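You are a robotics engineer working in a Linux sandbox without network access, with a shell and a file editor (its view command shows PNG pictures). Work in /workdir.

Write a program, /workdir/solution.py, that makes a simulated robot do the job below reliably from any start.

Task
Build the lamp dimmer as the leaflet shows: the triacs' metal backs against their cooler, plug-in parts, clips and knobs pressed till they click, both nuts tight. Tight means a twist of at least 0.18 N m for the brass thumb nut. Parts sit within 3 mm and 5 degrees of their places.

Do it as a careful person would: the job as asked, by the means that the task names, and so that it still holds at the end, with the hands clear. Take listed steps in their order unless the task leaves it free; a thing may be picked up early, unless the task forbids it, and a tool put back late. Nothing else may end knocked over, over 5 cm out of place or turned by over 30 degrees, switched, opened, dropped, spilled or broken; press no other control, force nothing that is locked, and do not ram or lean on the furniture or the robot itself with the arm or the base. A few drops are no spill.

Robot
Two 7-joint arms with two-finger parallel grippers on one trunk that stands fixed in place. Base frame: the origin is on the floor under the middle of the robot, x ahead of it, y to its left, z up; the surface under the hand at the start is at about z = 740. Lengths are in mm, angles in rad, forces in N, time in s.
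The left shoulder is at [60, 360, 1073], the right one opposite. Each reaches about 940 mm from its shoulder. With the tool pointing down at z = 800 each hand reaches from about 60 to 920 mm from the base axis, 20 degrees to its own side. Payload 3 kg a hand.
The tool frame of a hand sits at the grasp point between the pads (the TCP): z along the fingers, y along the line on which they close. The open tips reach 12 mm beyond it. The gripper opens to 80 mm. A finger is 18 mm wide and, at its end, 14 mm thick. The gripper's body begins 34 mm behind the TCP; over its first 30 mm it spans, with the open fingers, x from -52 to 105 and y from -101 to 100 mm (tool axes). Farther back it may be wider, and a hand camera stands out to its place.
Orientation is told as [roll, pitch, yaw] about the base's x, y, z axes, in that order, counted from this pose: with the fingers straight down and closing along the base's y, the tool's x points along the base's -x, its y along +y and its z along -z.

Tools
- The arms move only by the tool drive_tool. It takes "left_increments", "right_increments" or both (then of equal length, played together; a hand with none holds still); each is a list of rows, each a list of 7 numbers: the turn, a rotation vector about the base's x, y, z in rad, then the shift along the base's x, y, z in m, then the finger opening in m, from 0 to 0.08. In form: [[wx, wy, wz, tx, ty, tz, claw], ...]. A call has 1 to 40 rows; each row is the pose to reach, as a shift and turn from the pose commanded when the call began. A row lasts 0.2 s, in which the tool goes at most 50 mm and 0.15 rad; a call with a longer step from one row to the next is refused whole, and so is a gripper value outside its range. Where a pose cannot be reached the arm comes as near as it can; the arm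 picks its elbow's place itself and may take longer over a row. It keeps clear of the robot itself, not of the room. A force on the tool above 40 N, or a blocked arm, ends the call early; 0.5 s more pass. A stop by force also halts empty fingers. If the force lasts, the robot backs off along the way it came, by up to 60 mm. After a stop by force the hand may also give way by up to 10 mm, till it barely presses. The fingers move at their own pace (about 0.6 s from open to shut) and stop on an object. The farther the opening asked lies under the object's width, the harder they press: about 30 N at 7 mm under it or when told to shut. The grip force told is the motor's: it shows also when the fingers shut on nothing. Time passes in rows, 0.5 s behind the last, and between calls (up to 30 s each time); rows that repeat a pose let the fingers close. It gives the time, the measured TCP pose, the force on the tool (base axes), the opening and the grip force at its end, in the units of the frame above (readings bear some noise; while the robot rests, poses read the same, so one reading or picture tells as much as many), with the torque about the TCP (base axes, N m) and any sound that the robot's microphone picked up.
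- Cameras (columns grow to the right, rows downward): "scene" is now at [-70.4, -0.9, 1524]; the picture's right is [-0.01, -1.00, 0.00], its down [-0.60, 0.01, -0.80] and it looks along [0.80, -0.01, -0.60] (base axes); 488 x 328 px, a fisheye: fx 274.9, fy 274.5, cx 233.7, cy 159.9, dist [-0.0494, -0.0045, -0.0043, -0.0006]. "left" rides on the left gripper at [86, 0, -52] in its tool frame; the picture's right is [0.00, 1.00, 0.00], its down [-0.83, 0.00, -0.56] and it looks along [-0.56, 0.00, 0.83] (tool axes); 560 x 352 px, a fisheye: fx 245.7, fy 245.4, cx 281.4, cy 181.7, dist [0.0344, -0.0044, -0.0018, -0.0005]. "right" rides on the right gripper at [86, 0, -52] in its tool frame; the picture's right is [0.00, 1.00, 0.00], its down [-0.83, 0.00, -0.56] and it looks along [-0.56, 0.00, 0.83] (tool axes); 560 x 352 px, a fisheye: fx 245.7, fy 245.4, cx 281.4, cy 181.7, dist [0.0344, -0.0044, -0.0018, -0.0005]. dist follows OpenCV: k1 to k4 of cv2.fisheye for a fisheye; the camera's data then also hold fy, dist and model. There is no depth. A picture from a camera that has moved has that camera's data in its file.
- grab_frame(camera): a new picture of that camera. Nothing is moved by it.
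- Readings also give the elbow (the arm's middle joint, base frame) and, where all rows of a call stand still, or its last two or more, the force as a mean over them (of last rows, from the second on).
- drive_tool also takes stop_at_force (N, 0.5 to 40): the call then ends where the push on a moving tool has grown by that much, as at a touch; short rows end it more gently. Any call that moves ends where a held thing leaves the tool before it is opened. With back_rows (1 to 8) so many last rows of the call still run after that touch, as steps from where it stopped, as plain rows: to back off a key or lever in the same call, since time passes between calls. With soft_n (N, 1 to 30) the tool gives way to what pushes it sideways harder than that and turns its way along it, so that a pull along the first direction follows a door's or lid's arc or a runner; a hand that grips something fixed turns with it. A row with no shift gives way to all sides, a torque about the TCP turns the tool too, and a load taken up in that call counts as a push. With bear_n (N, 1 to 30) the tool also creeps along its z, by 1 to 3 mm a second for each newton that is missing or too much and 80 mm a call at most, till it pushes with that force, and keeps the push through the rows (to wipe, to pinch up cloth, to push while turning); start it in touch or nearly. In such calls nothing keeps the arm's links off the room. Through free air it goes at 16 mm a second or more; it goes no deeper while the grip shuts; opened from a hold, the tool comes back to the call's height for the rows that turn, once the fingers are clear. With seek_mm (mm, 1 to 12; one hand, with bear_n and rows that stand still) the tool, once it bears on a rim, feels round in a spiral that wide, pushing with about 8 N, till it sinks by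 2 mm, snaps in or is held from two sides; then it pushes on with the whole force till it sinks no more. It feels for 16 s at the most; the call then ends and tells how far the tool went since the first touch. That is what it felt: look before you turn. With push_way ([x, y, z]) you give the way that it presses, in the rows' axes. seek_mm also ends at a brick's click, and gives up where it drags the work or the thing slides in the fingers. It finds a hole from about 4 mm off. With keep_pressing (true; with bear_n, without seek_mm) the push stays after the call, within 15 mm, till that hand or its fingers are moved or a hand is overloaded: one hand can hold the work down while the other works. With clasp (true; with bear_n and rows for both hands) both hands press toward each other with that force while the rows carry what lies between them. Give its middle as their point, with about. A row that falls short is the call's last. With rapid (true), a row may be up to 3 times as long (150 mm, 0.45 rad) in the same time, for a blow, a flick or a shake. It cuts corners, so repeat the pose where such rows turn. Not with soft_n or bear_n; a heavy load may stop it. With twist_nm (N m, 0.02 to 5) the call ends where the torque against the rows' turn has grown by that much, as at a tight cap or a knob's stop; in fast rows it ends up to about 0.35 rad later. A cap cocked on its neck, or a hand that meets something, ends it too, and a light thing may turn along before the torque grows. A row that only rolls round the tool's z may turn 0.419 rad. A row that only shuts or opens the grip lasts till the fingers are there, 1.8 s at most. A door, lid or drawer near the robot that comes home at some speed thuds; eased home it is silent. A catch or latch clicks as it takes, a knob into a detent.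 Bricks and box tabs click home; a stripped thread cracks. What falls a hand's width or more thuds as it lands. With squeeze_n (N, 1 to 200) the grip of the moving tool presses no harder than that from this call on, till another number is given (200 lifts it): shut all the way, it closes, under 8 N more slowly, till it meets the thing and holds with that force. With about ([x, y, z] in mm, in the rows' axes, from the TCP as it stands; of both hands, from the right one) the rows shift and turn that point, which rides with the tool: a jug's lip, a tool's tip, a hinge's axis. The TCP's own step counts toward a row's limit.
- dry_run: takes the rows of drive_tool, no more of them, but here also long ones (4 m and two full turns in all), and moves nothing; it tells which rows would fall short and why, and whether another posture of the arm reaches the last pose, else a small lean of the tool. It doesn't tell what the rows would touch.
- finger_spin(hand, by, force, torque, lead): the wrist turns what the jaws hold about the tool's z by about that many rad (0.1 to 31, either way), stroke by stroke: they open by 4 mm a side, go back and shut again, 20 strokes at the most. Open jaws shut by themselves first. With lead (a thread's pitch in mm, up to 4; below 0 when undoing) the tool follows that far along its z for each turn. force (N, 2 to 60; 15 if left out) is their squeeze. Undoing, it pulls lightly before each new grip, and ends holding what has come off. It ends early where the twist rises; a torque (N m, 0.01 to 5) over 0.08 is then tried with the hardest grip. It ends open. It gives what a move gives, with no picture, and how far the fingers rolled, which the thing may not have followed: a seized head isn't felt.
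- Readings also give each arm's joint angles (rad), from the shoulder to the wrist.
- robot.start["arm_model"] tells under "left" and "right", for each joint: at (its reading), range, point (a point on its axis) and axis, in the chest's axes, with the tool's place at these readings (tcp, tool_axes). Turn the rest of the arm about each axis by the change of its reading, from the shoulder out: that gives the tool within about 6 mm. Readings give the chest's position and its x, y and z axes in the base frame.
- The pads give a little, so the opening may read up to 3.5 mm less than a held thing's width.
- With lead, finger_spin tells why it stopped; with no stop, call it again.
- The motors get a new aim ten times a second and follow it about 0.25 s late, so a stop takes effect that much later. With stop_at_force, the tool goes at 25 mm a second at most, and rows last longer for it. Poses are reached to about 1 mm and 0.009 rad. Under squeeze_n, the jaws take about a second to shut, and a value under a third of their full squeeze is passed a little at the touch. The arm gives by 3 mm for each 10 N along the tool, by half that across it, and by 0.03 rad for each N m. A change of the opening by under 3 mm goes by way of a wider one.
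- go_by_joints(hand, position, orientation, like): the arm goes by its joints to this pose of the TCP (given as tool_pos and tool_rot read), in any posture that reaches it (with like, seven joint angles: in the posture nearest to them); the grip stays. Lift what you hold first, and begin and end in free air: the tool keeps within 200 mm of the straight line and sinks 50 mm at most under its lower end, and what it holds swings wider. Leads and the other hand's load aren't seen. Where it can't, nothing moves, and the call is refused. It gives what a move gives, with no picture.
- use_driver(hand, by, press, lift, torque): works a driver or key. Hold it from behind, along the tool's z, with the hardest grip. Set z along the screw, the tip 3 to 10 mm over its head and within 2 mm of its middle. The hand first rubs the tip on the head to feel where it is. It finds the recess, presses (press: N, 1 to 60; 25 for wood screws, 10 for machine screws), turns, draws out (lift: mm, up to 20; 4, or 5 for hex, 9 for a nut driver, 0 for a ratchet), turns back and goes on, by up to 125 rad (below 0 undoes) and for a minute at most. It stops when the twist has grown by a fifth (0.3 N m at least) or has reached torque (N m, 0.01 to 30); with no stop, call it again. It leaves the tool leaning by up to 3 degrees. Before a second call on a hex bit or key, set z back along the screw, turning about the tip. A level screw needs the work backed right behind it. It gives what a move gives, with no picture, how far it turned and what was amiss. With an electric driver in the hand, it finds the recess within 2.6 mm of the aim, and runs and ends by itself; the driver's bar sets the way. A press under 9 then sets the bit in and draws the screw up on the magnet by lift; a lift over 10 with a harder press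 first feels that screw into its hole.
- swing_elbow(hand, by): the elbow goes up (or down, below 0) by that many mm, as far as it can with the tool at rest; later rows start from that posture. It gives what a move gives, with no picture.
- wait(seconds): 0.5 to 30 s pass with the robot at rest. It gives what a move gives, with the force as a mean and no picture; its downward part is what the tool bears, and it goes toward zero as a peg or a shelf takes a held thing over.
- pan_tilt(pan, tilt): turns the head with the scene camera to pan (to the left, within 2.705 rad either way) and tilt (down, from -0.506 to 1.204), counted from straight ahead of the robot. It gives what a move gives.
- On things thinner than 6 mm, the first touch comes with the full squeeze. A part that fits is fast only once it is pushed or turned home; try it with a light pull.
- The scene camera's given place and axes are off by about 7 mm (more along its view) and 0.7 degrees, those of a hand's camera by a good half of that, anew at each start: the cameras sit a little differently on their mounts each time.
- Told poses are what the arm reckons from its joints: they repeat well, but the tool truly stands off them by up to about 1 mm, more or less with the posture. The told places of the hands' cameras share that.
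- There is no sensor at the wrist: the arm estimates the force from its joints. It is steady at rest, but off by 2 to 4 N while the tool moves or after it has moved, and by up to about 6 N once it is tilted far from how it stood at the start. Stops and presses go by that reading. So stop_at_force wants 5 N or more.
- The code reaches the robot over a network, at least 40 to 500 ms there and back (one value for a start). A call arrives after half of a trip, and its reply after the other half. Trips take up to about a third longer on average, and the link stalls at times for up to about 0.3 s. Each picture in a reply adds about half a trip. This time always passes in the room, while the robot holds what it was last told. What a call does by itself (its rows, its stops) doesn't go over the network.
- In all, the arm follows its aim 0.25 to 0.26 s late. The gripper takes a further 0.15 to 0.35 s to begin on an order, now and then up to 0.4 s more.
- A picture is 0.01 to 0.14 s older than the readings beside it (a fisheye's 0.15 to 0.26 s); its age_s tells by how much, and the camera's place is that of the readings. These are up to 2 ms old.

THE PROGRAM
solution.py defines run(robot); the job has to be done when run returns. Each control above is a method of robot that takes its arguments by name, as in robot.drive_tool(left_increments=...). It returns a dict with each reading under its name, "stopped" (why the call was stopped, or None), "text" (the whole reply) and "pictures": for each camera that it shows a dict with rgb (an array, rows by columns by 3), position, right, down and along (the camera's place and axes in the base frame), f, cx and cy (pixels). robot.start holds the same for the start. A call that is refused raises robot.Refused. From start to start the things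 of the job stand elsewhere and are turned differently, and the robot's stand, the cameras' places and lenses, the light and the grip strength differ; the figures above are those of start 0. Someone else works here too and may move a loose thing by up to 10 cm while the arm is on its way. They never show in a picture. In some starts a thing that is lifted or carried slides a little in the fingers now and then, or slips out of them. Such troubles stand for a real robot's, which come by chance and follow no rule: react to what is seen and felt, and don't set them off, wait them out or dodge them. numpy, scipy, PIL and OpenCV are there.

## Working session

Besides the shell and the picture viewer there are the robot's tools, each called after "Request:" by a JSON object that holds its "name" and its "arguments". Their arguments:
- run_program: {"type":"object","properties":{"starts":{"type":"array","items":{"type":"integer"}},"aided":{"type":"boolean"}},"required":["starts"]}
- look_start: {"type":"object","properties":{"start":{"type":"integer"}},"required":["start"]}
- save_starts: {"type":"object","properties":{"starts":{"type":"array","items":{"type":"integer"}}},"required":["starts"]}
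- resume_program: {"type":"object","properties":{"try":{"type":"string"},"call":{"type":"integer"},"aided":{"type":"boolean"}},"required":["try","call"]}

Start 0 reads:
time: 0.0
left_tool_pos: [655.0, 215.7, 1066.4]
left_tool_rot: [0.0, 0.0, 0.0]
left_ft_force: [0.0, 0.0, 0.0]
left_wrist_torque: [0.0, 0.0, 0.0]
left_width: 80.0
left_grip_force: 0.0
left_joint angles: [0.141, 0.197, 0.103, 1.826, -0.023, 1.121, 0.253]
left_elbow: [200.0, 331.0, 1366.9]
right_tool_pos: [566.0, -310.5, 1061.5]
right_tool_rot: [0.0, 0.0, 0.0]
right_ft_force: [0.0, 0.0, 0.0]
right_wrist_torque: [0.0, 0.0, 0.0]
right_width: 80.0
right_grip_force: 0.0
right_joint angles: [0.038, -0.105, 0.058, 2.218, 0.007, 1.028, 0.093]
right_elbow: [109.1, -353.1, 1396.0]
chest position: [0.1, -0.2, 1073.0]
chest axes: [[1.0, 0.0, 0.0], [0.0, 1.0, 0.0], [0.0, 0.0, 1.0]]
head pan, tilt: [-0.009, 0.644]
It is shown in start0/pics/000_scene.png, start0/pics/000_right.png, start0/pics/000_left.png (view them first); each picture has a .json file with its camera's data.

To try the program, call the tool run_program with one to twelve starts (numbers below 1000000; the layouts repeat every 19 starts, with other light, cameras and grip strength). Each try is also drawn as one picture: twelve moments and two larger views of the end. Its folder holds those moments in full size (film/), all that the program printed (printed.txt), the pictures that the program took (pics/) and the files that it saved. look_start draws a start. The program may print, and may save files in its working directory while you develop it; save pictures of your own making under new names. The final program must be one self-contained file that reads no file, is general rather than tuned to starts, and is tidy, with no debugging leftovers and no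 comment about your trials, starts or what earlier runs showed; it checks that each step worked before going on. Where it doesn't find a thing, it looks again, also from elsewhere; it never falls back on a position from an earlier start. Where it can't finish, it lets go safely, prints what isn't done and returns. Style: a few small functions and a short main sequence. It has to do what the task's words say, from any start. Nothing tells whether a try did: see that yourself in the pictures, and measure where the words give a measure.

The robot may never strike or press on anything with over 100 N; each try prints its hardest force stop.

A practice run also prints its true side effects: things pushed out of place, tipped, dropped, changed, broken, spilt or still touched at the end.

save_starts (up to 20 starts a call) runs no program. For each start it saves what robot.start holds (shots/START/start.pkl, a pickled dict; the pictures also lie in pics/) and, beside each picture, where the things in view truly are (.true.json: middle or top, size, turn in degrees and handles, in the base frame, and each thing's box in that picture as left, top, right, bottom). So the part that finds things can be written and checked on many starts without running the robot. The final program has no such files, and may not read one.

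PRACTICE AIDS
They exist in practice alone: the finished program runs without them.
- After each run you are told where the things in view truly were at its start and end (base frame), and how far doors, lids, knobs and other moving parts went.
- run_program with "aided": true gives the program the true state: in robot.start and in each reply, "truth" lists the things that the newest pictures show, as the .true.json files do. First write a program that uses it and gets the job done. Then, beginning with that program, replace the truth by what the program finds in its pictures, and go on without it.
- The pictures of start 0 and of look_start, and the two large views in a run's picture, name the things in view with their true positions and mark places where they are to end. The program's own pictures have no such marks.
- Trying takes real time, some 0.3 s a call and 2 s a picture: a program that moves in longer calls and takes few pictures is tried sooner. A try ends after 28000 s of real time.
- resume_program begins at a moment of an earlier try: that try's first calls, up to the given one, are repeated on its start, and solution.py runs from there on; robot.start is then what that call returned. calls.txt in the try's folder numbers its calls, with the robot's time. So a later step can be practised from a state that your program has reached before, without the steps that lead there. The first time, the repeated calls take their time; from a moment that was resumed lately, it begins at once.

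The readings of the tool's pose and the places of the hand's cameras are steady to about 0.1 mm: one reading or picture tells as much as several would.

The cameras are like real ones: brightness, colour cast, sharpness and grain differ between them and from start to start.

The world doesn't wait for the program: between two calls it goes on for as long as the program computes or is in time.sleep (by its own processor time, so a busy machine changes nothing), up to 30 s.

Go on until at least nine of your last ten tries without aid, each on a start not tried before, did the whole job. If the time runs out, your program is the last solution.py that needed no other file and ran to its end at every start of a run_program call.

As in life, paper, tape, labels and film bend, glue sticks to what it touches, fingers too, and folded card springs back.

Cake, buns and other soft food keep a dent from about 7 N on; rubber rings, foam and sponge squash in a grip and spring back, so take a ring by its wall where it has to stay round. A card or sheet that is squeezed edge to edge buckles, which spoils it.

```bash
cd /workdir; ls -laR . | head -60; nproc; free -g; python3 -c "import cv2, numpy, scipy; print(cv2.__version__, numpy.__version__, scipy.__version__)"
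```

```text
.:
total 16
drwxr-xr-x  4 agent agent 4096 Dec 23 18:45 .
drwxr-xr-x 22 root  root  4096 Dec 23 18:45 ..
drwxr-xr-x  2 agent agent 4096 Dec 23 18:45 pics
drwxr-xr-x  3 agent agent 4096 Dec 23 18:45 start0

./pics:
total 8
drwxr-xr-x 2 agent agent 4096 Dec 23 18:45 .
drwxr-xr-x 4 agent agent 4096 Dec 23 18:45 ..

./start0:
total 12
drwxr-xr-x 3 agent agent 4096 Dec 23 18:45 .
drwxr-xr-x 4 agent agent 4096 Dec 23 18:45 ..
drwxr-xr-x 2 agent agent 4096 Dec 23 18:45 pics

./start0/pics:
total 796
drwxr-xr-x 2 agent agent   4096 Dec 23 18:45 .
drwxr-xr-x 3 agent agent   4096 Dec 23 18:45 ..
-rw-r--r-- 1 agent agent    268 Jan  1  1970 000_left.json
-rw-r--r-- 1 agent agent 313561 Jan  1  1970 000_left.png
-rw-r--r-- 1 agent agent    272 Jan  1  1970 000_right.json
-rw-r--r-- 1 agent agent 245779 Jan  1  1970 000_right.png
-rw-r--r-- 1 agent agent    272 Jan  1  1970 000_scene.json
-rw-r--r-- 1 agent agent 225448 Jan  1  1970 000_scene.png
2
               total        used        free      shared  buff/cache   available
Mem:               3           0           3           0           0           3
Swap:              0           0           0
4.12.0 2.3.5 1.16.1
```

View /workdir/start0/pics/000_scene.png

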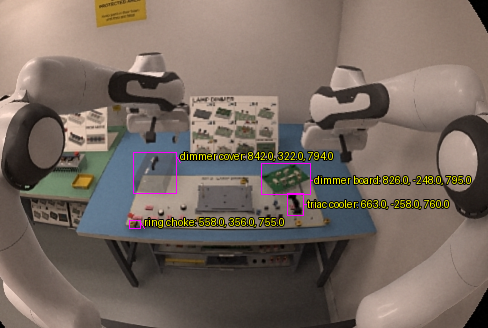

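View /workdir/start0/pics/000_right.png

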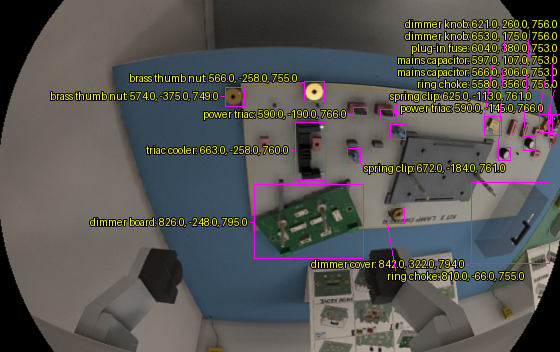

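View /workdir/start0/pics/000_left.png

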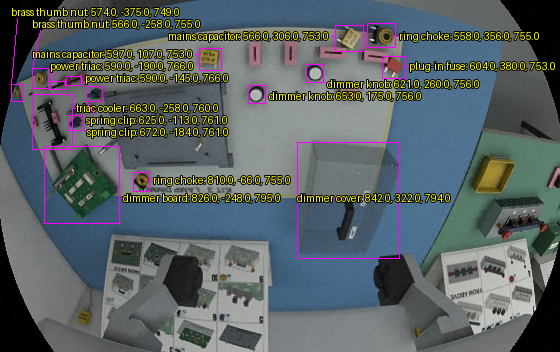

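Request:
{"name": "save_starts", "arguments": {"starts": [0,1,2,3,4,5,6,7,8,9,10,11,12,13,14,15,16,17,18]}}

```text
shots/0: start.pkl, pics/000_scene.true.json, pics/000_right.true.json, pics/000_left.true.json
shots/1: start.pkl, pics/000_scene.true.json, pics/000_right.true.json, pics/000_left.true.json
shots/2: start.pkl, pics/000_scene.true.json, pics/000_right.true.json, pics/000_left.true.json
shots/3: start.pkl, pics/000_scene.true.json, pics/000_right.true.json, pics/000_left.true.json
shots/4: start.pkl, pics/000_scene.true.json, pics/000_right.true.json, pics/000_left.true.json
shots/5: start.pkl, pics/000_scene.true.json, pics/000_right.true.json, pics/000_left.true.json
shots/6: start.pkl, pics/000_scene.true.json, pics/000_right.true.json, pics/000_left.true.json
shots/7: start.pkl, pics/000_scene.true.json, pics/000_right.true.json, pics/000_left.true.json
shots/8: start.pkl, pics/000_scene.true.json, pics/000_right.true.json, pics/000_left.true.json
shots/9: start.pkl, pics/000_scene.true.json, pics/000_right.true.json, pics/000_left.true.json
shots/10: start.pkl, pics/000_scene.true.json, pics/000_right.true.json, pics/000_left.true.json
shots/11: start.pkl, pics/000_scene.true.json, pics/000_right.true.json, pics/000_left.true.json
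shots/12: start.pkl, pics/000_scene.true.json, pics/000_right.true.json, pics/000_left.true.json
shots/13: start.pkl, pics/000_scene.true.json, pics/000_right.true.json, pics/000_left.true.json
shots/14: start.pkl, pics/000_scene.true.json, pics/000_right.true.json, pics/000_left.true.json
shots/15: start.pkl, pics/000_scene.true.json, pics/000_right.true.json, pics/000_left.true.json
shots/16: start.pkl, pics/000_scene.true.json, pics/000_right.true.json, pics/000_left.true.json
shots/17: start.pkl, pics/000_scene.true.json, pics/000_right.true.json, pics/000_left.true.json
shots/18: start.pkl, pics/000_scene.true.json, pics/000_right.true.json, pics/000_left.true.json
```

```bash
cd /workdir; cat start0/pics/*.json; ls -R shots | head -30; cat shots/0/pics/*scene.true.json
```

```text
{"position": [569.0, 215.4, 1116.8], "right": [-0.0, 1.0, -0.0002], "down": [0.8271, 0.0002, 0.562], "along": [0.562, -0.0001, -0.8271], "f": 245.7, "cx": 281.4, "cy": 181.7, "fy": 245.4, "dist": [0.0344, -0.0044, -0.0018, -0.0005], "model": "fisheye", "age_s": 0.196}{"position": [480.1, -310.5, 1113.4], "right": [-0.001, 1.0, -0.0006], "down": [0.8269, 0.0012, 0.5623], "along": [0.5623, 0.0001, -0.8269], "f": 245.7, "cx": 281.4, "cy": 181.7, "fy": 245.4, "dist": [0.0344, -0.0044, -0.0018, -0.0005], "model": "fisheye", "age_s": 0.184}{"position": [-70.4, -0.9, 1524.0], "right": [-0.0095, -1.0, 0.0], "down": [-0.6004, 0.0057, -0.7997], "along": [0.7996, -0.0076, -0.6005], "f": 274.9, "cx": 233.7, "cy": 159.9, "fy": 274.5, "dist": [-0.0494, -0.0045, -0.0043, -0.0006], "model": "fisheye", "age_s": 0.198}shots:
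0
1
10
11
12
13
14
15
16
17
18
2
3
4
5
6
7
8
9

shots/0:
pics
start.pkl

shots/0/pics:
000_left.json
000_left.png
000_left.true.json
000_right.json
{"time_s": 0.0, "things": [{"name": "dimmer board", "centre": [826.0, -248.0, 795.0], "size": [190.0, 120.0, 75.0], "yaw": -62.0, "tilt": 0, "foot_top_z": [758.0, 833.0], "box": [261, 163, 310, 194]}, {"name": "triac cooler", "centre": [663.0, -258.0, 760.0], "size": [92.0, 24.0, 43.0], "yaw": 5.0, "tilt": 90, "foot_top_z": [748.0, 772.0], "box": [287, 193, 303, 215]}, {"name": "dimmer cover", "centre": [842.0, 322.0, 794.0], "size": [206.0, 136.0, 93.0], "yaw": 176.0, "tilt": 0, "foot_top_z": [748.0, 841.0], "box": [133, 152, 176, 193]}, {"name": "power triac", "centre": [590.0, -145.0, 766.0], "size": [16.0, 5.0, 33.0], "yaw": -90.0, "tilt": 0, "foot_top_z": [750.0, 783.0]}, {"name": "power triac", "centre": [590.0, -190.0, 766.0], "size": [16.0, 5.0, 33.0], "yaw": -90.0, "tilt": 0, "foot_top_z": [750.0, 783.0]}, {"name": "spring clip", "centre": [625.0, -113.0, 761.0], "size": [14.0, 14.0, 26.0], "yaw": 64.0, "tilt": 0, "foot_top_z": [748.0, 773.0]}, {"name": "spring clip", "centre": [672.0, -184.0, 761.0], "size": [14.0, 14.0, 26.0], "yaw": -136.0, "tilt": 0, "foot_top_z": [748.0, 773.0]}, {"name": "ring choke", "centre": [810.0, -66.0, 755.0], "size": [15.0, 28.0, 37.0], "yaw": -47.0, "tilt": 93, "foot_top_z": [746.0, 764.0]}, {"name": "ring choke", "centre": [558.0, 356.0, 755.0], "size": [15.0, 28.0, 37.0], "yaw": -94.0, "tilt": 93, "foot_top_z": [746.0, 764.0], "box": [129, 220, 140, 228]}, {"name": "mains capacitor", "centre": [566.0, 306.0, 753.0], "size": [26.0, 10.0, 27.0], "yaw": 152.0, "tilt": 90, "foot_top_z": [748.0, 758.0]}, {"name": "mains capacitor", "centre": [597.0, 107.0, 753.0], "size": [26.0, 10.0, 27.0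], "yaw": -104.0, "tilt": 90, "foot_top_z": [748.0, 758.0]}, {"name": "plug-in fuse", "centre": [604.0, 380.0, 753.0], "size": [24.0, 10.0, 26.0], "yaw": -115.0, "tilt": 90, "foot_top_z": [748.0, 758.0]}, {"name": "brass thumb nut", "centre": [566.0, -258.0, 755.0], "size": [26.0, 26.0, 15.0], "yaw": -106.0, "tilt": 0, "foot_top_z": [748.0, 763.0]}, {"name": "brass thumb nut", "centre": [574.0, -375.0, 749.0], "size": [26.0, 26.0, 15.0], "yaw": 111.0, "tilt": 11, "foot_top_z": [738.0, 759.0]}, {"name": "dimmer knob", "centre": [653.0, 175.0, 756.0], "size": [23.0, 23.0, 17.0], "yaw": -90.0, "tilt": 0, "foot_top_z": [748.0, 765.0]}, {"name": "dimmer knob", "centre": [621.0, 260.0, 756.0], "size": [23.0, 23.0, 17.0], "yaw": -13.0, "tilt": 0, "foot_top_z": [748.0, 765.0]}]}
```

```bash
cd /workdir; mkdir -p tmp; python3 -c "
import pickle, numpy as np
s=pickle.load(open('shots/0/start.pkl','rb'))
for k,v in s.items():
    if k=='pictures':
        for c,p in v.items(): print(c,{kk:(vv if kk!='rgb' else vv.shape) for kk,vv in p.items()})
    else: print(k,repr(v))
"; cat shots/0/pics/*left.true.json; echo; cat shots/0/pics/*right.true.json
```

```text
stopped None
text 'time: 0.0\nleft_tool_pos: [655.0, 215.7, 1066.4]\nleft_tool_rot: [0.0, 0.0, 0.0]\nleft_ft_force: [0.0, 0.0, 0.0]\nleft_wrist_torque: [0.0, 0.0, 0.0]\nleft_width: 80.0\nleft_grip_force: 0.0\nleft_joint angles: [0.141, 0.197, 0.103, 1.826, -0.023, 1.121, 0.253]\nleft_elbow: [200.0, 331.0, 1366.9]\nright_tool_pos: [566.0, -310.5, 1061.5]\nright_tool_rot: [0.0, 0.0, 0.0]\nright_ft_force: [0.0, 0.0, 0.0]\nright_wrist_torque: [0.0, 0.0, 0.0]\nright_width: 80.0\nright_grip_force: 0.0\nright_joint angles: [0.038, -0.105, 0.058, 2.218, 0.007, 1.028, 0.093]\nright_elbow: [109.1, -353.1, 1396.0]\nchest position: [0.1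, -0.2, 1073.0]\nchest axes: [[1.0, 0.0, 0.0], [0.0, 1.0, 0.0], [0.0, 0.0, 1.0]]\nhead pan, tilt: [-0.009, 0.644]'
time 0.0
left_tool_pos [655.0, 215.7, 1066.4]
left_tool_rot [0.0, 0.0, 0.0]
left_ft_force [0.0, 0.0, 0.0]
left_wrist_torque [0.0, 0.0, 0.0]
left_width 80.0
left_grip_force 0.0
left_joint angles [0.141, 0.197, 0.103, 1.826, -0.023, 1.121, 0.253]
left_elbow [200.0, 331.0, 1366.9]
right_tool_pos [566.0, -310.5, 1061.5]
right_tool_rot [0.0, 0.0, 0.0]
right_ft_force [0.0, 0.0, 0.0]
right_wrist_torque [0.0, 0.0, 0.0]
right_width 80.0
right_grip_force 0.0
right_joint angles [0.038, -0.105, 0.058, 2.218, 0.007, 1.028, 0.093]
right_elbow [109.1, -353.1, 1396.0]
chest position [0.1, -0.2, 1073.0]
chest axes [[1.0, 0.0, 0.0], [0.0, 1.0, 0.0], [0.0, 0.0, 1.0]]
head pan, tilt [-0.009, 0.644]
scene {'position': array([-7.040e+01, -9.000e-01,  1.524e+03]), 'right': array([-0.0095, -1.    ,  0.    ]), 'down': array([-0.6004,  0.0057, -0.7997]), 'along': array([ 0.7996, -0.0076, -0.6005]), 'f': 274.9, 'cx': 233.7, 'cy': 159.9, 'fy': 274.5, 'dist': array([-0.0494, -0.0045, -0.0043, -0.0006]), 'model': 'fisheye', 'age_s': 0.198, 'rgb': (328, 488, 3)}
right {'position': array([ 480.1, -310.5, 1113.4]), 'right': array([-1.e-03,  1.e+00, -6.e-04]), 'down': array([0.8269, 0.0012, 0.5623]), 'along': array([ 5.623e-01,  1.000e-04, -8.269e-01]), 'f': 245.7, 'cx': 281.4, 'cy': 181.7, 'fy': 245.4, 'dist': array([ 0.0344, -0.0044, -0.0018, -0.0005]), 'model': 'fisheye', 'age_s': 0.184, 'rgb': (352, 560, 3)}
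left {'position': array([ 569. ,  215.4, 1116.8]), 'right': array([-0.e+00,  1.e+00, -2.e-04]), 'down': array([8.271e-01, 2.000e-04, 5.620e-01]), 'along': array([ 5.620e-01, -1.000e-04, -8.271e-01]), 'f': 245.7, 'cx': 281.4, 'cy': 181.7, 'fy': 245.4, 'dist': array([ 0.0344, -0.0044, -0.0018, -0.0005]), 'model': 'fisheye', 'age_s': 0.196, 'rgb': (352, 560, 3)}
arm_model {'left': {'at': [0.14207, 0.19775, 0.10315, 1.82509, -0.02251, 1.1198, 0.25255], 'range': [[-2.86234, 2.86234], [-1.72788, 1.72788], [-2.86234, 2.86234], [0.10472, 3.03687], [-2.86234, 2.86234], [-0.57596, 3.12414], [-3.64774, 2.07694]], 'point': [[60.0, 360.0, 0.0], [60.0, 360.0, 0.0], [121.4, 351.2, 309.8], [199.9, 331.4, 293.7], [569.8, 237.7, 200.6], [569.8, 237.7, 200.6], [655.0, 215.7, 93.6]], 'axis': [[0.0, 0.0, -1.0], [0.1416, 0.9899, 0.0], [-0.1944, 0.0278, -0.9805], [0.2407, 0.9704, -0.0202], [-0.8714, 0.2252, 0.4358], [0.2503, 0.9682, 0.0001], [-0.0001, 0.0, 1.0]], 'slides': [False, False, False, False, False, False, False], 'tcp': [655.0, 215.7, -6.4], 'tool_axes': [[-1.0, 0.0004, -0.0001], [0.0004, 1.0, 0.0], [0.0001, 0.0, -1.0]]}, 'right': {'at': [0.03927, -0.10489, 0.05707, 2.21796, 0.00663, 1.02817, 0.0918], 'range': [[-2.86234, 2.86234], [-1.72788, 1.72788], [-2.86234, 2.86234], [0.10472, 3.03687], [-2.86234, 2.86234], [-0.57596, 3.12414], [-3.64774, 2.07694]], 'point': [[60.0, -360.0, 0.0], [60.0, -360.0, 0.0], [26.9, -361.3, 314.3], [108.6, -353.4, 322.9], [478.4, -318.6, 195.3], [478.4, -318.6, 195.3], [566.1, -310.5, 88.3]], 'axis': [[0.0, 0.0, 1.0], [-0.0392, 0.9992, 0.0], [-0.1046, -0.0041, 0.9945], [-0.0958, 0.9954, -0.006], [0.8528, 0.0789, -0.5162], [-0.0923, 0.9957, -0.0002], [0.0003, -0.0002, -1.0]], 'slides': [False, False, False, False, False, False, False], 'tcp': [566.1, -310.5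, -11.7], 'tool_axes': [[-1.0, -0.0007, -0.0003], [-0.0007, 1.0, -0.0002], [0.0003, -0.0002, -1.0]]}}
{"time_s": 0.0, "things": [{"name": "dimmer board", "centre": [826.0, -248.0, 795.0], "size": [190.0, 120.0, 75.0], "yaw": -62.0, "tilt": 0, "foot_top_z": [758.0, 833.0], "box": [44, 146, 119, 223]}, {"name": "triac cooler", "centre": [663.0, -258.0, 760.0], "size": [92.0, 24.0, 43.0], "yaw": 5.0, "tilt": 90, "foot_top_z": [748.0, 772.0], "box": [32, 94, 72, 149]}, {"name": "dimmer cover", "centre": [842.0, 322.0, 794.0], "size": [206.0, 136.0, 93.0], "yaw": 176.0, "tilt": 0, "foot_top_z": [748.0, 841.0], "box": [297, 142, 399, 258]}, {"name": "power triac", "centre": [590.0, -145.0, 766.0], "size": [16.0, 5.0, 33.0], "yaw": -90.0, "tilt": 0, "foot_top_z": [750.0, 783.0], "box": [66, 76, 81, 85]}, {"name": "power triac", "centre": [590.0, -190.0, 766.0], "size": [16.0, 5.0, 33.0], "yaw": -90.0, "tilt": 0, "foot_top_z": [750.0, 783.0], "box": [50, 81, 65, 89]}, {"name": "spring clip", "centre": [625.0, -113.0, 761.0], "size": [14.0, 14.0, 26.0], "yaw": 64.0, "tilt": 0, "foot_top_z": [748.0, 773.0], "box": [86, 86, 102, 101]}, {"name": "spring clip", "centre": [672.0, -184.0, 761.0], "size": [14.0, 14.0, 26.0], "yaw": -136.0, "tilt": 0, "foot_top_z": [748.0, 773.0], "box": [68, 115, 83, 130]}, {"name": "ring choke", "centre": [810.0, -66.0, 755.0], "size": [15.0, 28.0, 37.0], "yaw": -47.0, "tilt": 93, "foot_top_z": [746.0, 764.0], "box": [133, 172, 149, 191]}, {"name": "ring choke", "centre": [558.0, 356.0, 755.0], "size": [15.0, 28.0, 37.0], "yaw": -94.0, "tilt": 93, "foot_top_z": [746.0, 764.0], "box": [367, 23, 395, 47]}, {"name": "mains capacitor", "centre": [566.0, 306.0, 753.0], "size": [26.0, 10.0, 27.0], "yaw": 152.0, "tilt": 90, "foot_top_z": [748.0, 758.0], "box":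 [335, 25, 363, 51]}, {"name": "mains capacitor", "centre": [597.0, 107.0, 753.0], "size": [26.0, 10.0, 27.0], "yaw": -104.0, "tilt": 90, "foot_top_z": [748.0, 758.0], "box": [199, 48, 221, 70]}, {"name": "plug-in fuse", "centre": [604.0, 380.0, 753.0], "size": [24.0, 10.0, 26.0], "yaw": -115.0, "tilt": 90, "foot_top_z": [748.0, 758.0], "box": [382, 56, 405, 78]}, {"name": "brass thumb nut", "centre": [566.0, -258.0, 755.0], "size": [26.0, 26.0, 15.0], "yaw": -106.0, "tilt": 0, "foot_top_z": [748.0, 763.0], "box": [32, 68, 48, 88]}, {"name": "brass thumb nut", "centre": [574.0, -375.0, 749.0], "size": [26.0, 26.0, 15.0], "yaw": 111.0, "tilt": 11, "foot_top_z": [738.0, 759.0], "box": [11, 84, 23, 101]}, {"name": "dimmer knob", "centre": [653.0, 175.0, 756.0], "size": [23.0, 23.0, 17.0], "yaw": -90.0, "tilt": 0, "foot_top_z": [748.0, 765.0], "box": [248, 85, 265, 103]}, {"name": "dimmer knob", "centre": [621.0, 260.0, 756.0], "size": [23.0, 23.0, 17.0], "yaw": -13.0, "tilt": 0, "foot_top_z": [748.0, 765.0], "box": [306, 64, 323, 82]}]}
{"time_s": 0.0, "things": [{"name": "dimmer board", "centre": [826.0, -248.0, 795.0], "size": [190.0, 120.0, 75.0], "yaw": -62.0, "tilt": 0, "foot_top_z": [758.0, 833.0], "box": [254, 184, 363, 258]}, {"name": "triac cooler", "centre": [663.0, -258.0, 760.0], "size": [92.0, 24.0, 43.0], "yaw": 5.0, "tilt": 90, "foot_top_z": [748.0, 772.0], "box": [295, 122, 325, 180]}, {"name": "dimmer cover", "centre": [842.0, 322.0, 794.0], "size": [206.0, 136.0, 93.0], "yaw": 176.0, "tilt": 0, "foot_top_z": [748.0, 841.0], "box": [471, 182, 549, 263]}, {"name": "power triac", "centre": [590.0, -145.0, 766.0], "size": [16.0, 5.0, 33.0], "yaw": -90.0, "tilt": 0, "foot_top_z": [750.0, 783.0], "box": [380, 109, 396, 117]}, {"name": "power triac", "centre": [590.0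, -190.0, 766.0], "size": [16.0, 5.0, 33.0], "yaw": -90.0, "tilt": 0, "foot_top_z": [750.0, 783.0], "box": [353, 107, 367, 115]}, {"name": "spring clip", "centre": [625.0, -113.0, 761.0], "size": [14.0, 14.0, 26.0], "yaw": 64.0, "tilt": 0, "foot_top_z": [748.0, 773.0], "box": [390, 124, 405, 139]}, {"name": "spring clip", "centre": [672.0, -184.0, 761.0], "size": [14.0, 14.0, 26.0], "yaw": -136.0, "tilt": 0, "foot_top_z": [748.0, 773.0], "box": [347, 148, 360, 163]}, {"name": "ring choke", "centre": [810.0, -66.0, 755.0], "size": [15.0, 28.0, 37.0], "yaw": -47.0, "tilt": 93, "foot_top_z": [746.0, 764.0], "box": [387, 207, 404, 223]}, {"name": "ring choke", "centre": [558.0, 356.0, 755.0], "size": [15.0, 28.0, 37.0], "yaw": -94.0, "tilt": 93, "foot_top_z": [746.0, 764.0], "box": [548, 114, 561, 131]}, {"name": "mains capacitor", "centre": [566.0, 306.0, 753.0], "size": [26.0, 10.0, 27.0], "yaw": 152.0, "tilt": 90, "foot_top_z": [748.0, 758.0], "box": [539, 114, 552, 132]}, {"name": "mains capacitor", "centre": [597.0, 107.0, 753.0], "size": [26.0, 10.0, 27.0], "yaw": -104.0, "tilt": 90, "foot_top_z": [748.0, 758.0], "box": [484, 116, 501, 135]}, {"name": "plug-in fuse", "centre": [604.0, 380.0, 753.0], "size": [24.0, 10.0, 26.0], "yaw": -115.0, "tilt": 90, "foot_top_z": [748.0, 758.0], "box": [549, 134, 557, 147]}, {"name": "brass thumb nut", "centre": [566.0, -258.0, 755.0], "size": [26.0, 26.0, 15.0], "yaw": -106.0, "tilt": 0, "foot_top_z": [748.0, 763.0], "box": [304, 81, 324, 101]}, {"name": "brass thumb nut", "centre": [574.0, -375.0, 749.0], "size": [26.0, 26.0, 15.0], "yaw": 111.0, "tilt": 11, "foot_top_z": [738.0, 759.0], "box": [225, 87, 244, 106]}, {"name": "dimmer knob", "centre": [653.0, 175.0, 756.0], "size": [23.0, 23.0, 17.0], "yaw": -90.0, "tilt": 0, "foot_top_z":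 [748.0, 765.0], "box": [498, 147, 510, 160]}, {"name": "dimmer knob", "centre": [621.0, 260.0, 756.0], "size": [23.0, 23.0, 17.0], "yaw": -13.0, "tilt": 0, "foot_top_z": [748.0, 765.0], "box": [523, 136, 535, 150]}]}
```

```bash
cd /workdir; python3 -c "
from PIL import Image
for c in ['scene','left','right']:
    im=Image.open(f'shots/0/pics/000_{c}.png'); im.resize((im.width*3,im.height*3),Image.LANCZOS).save(f'tmp/s0_{c}.png')
"
```

```text
(no output)
```

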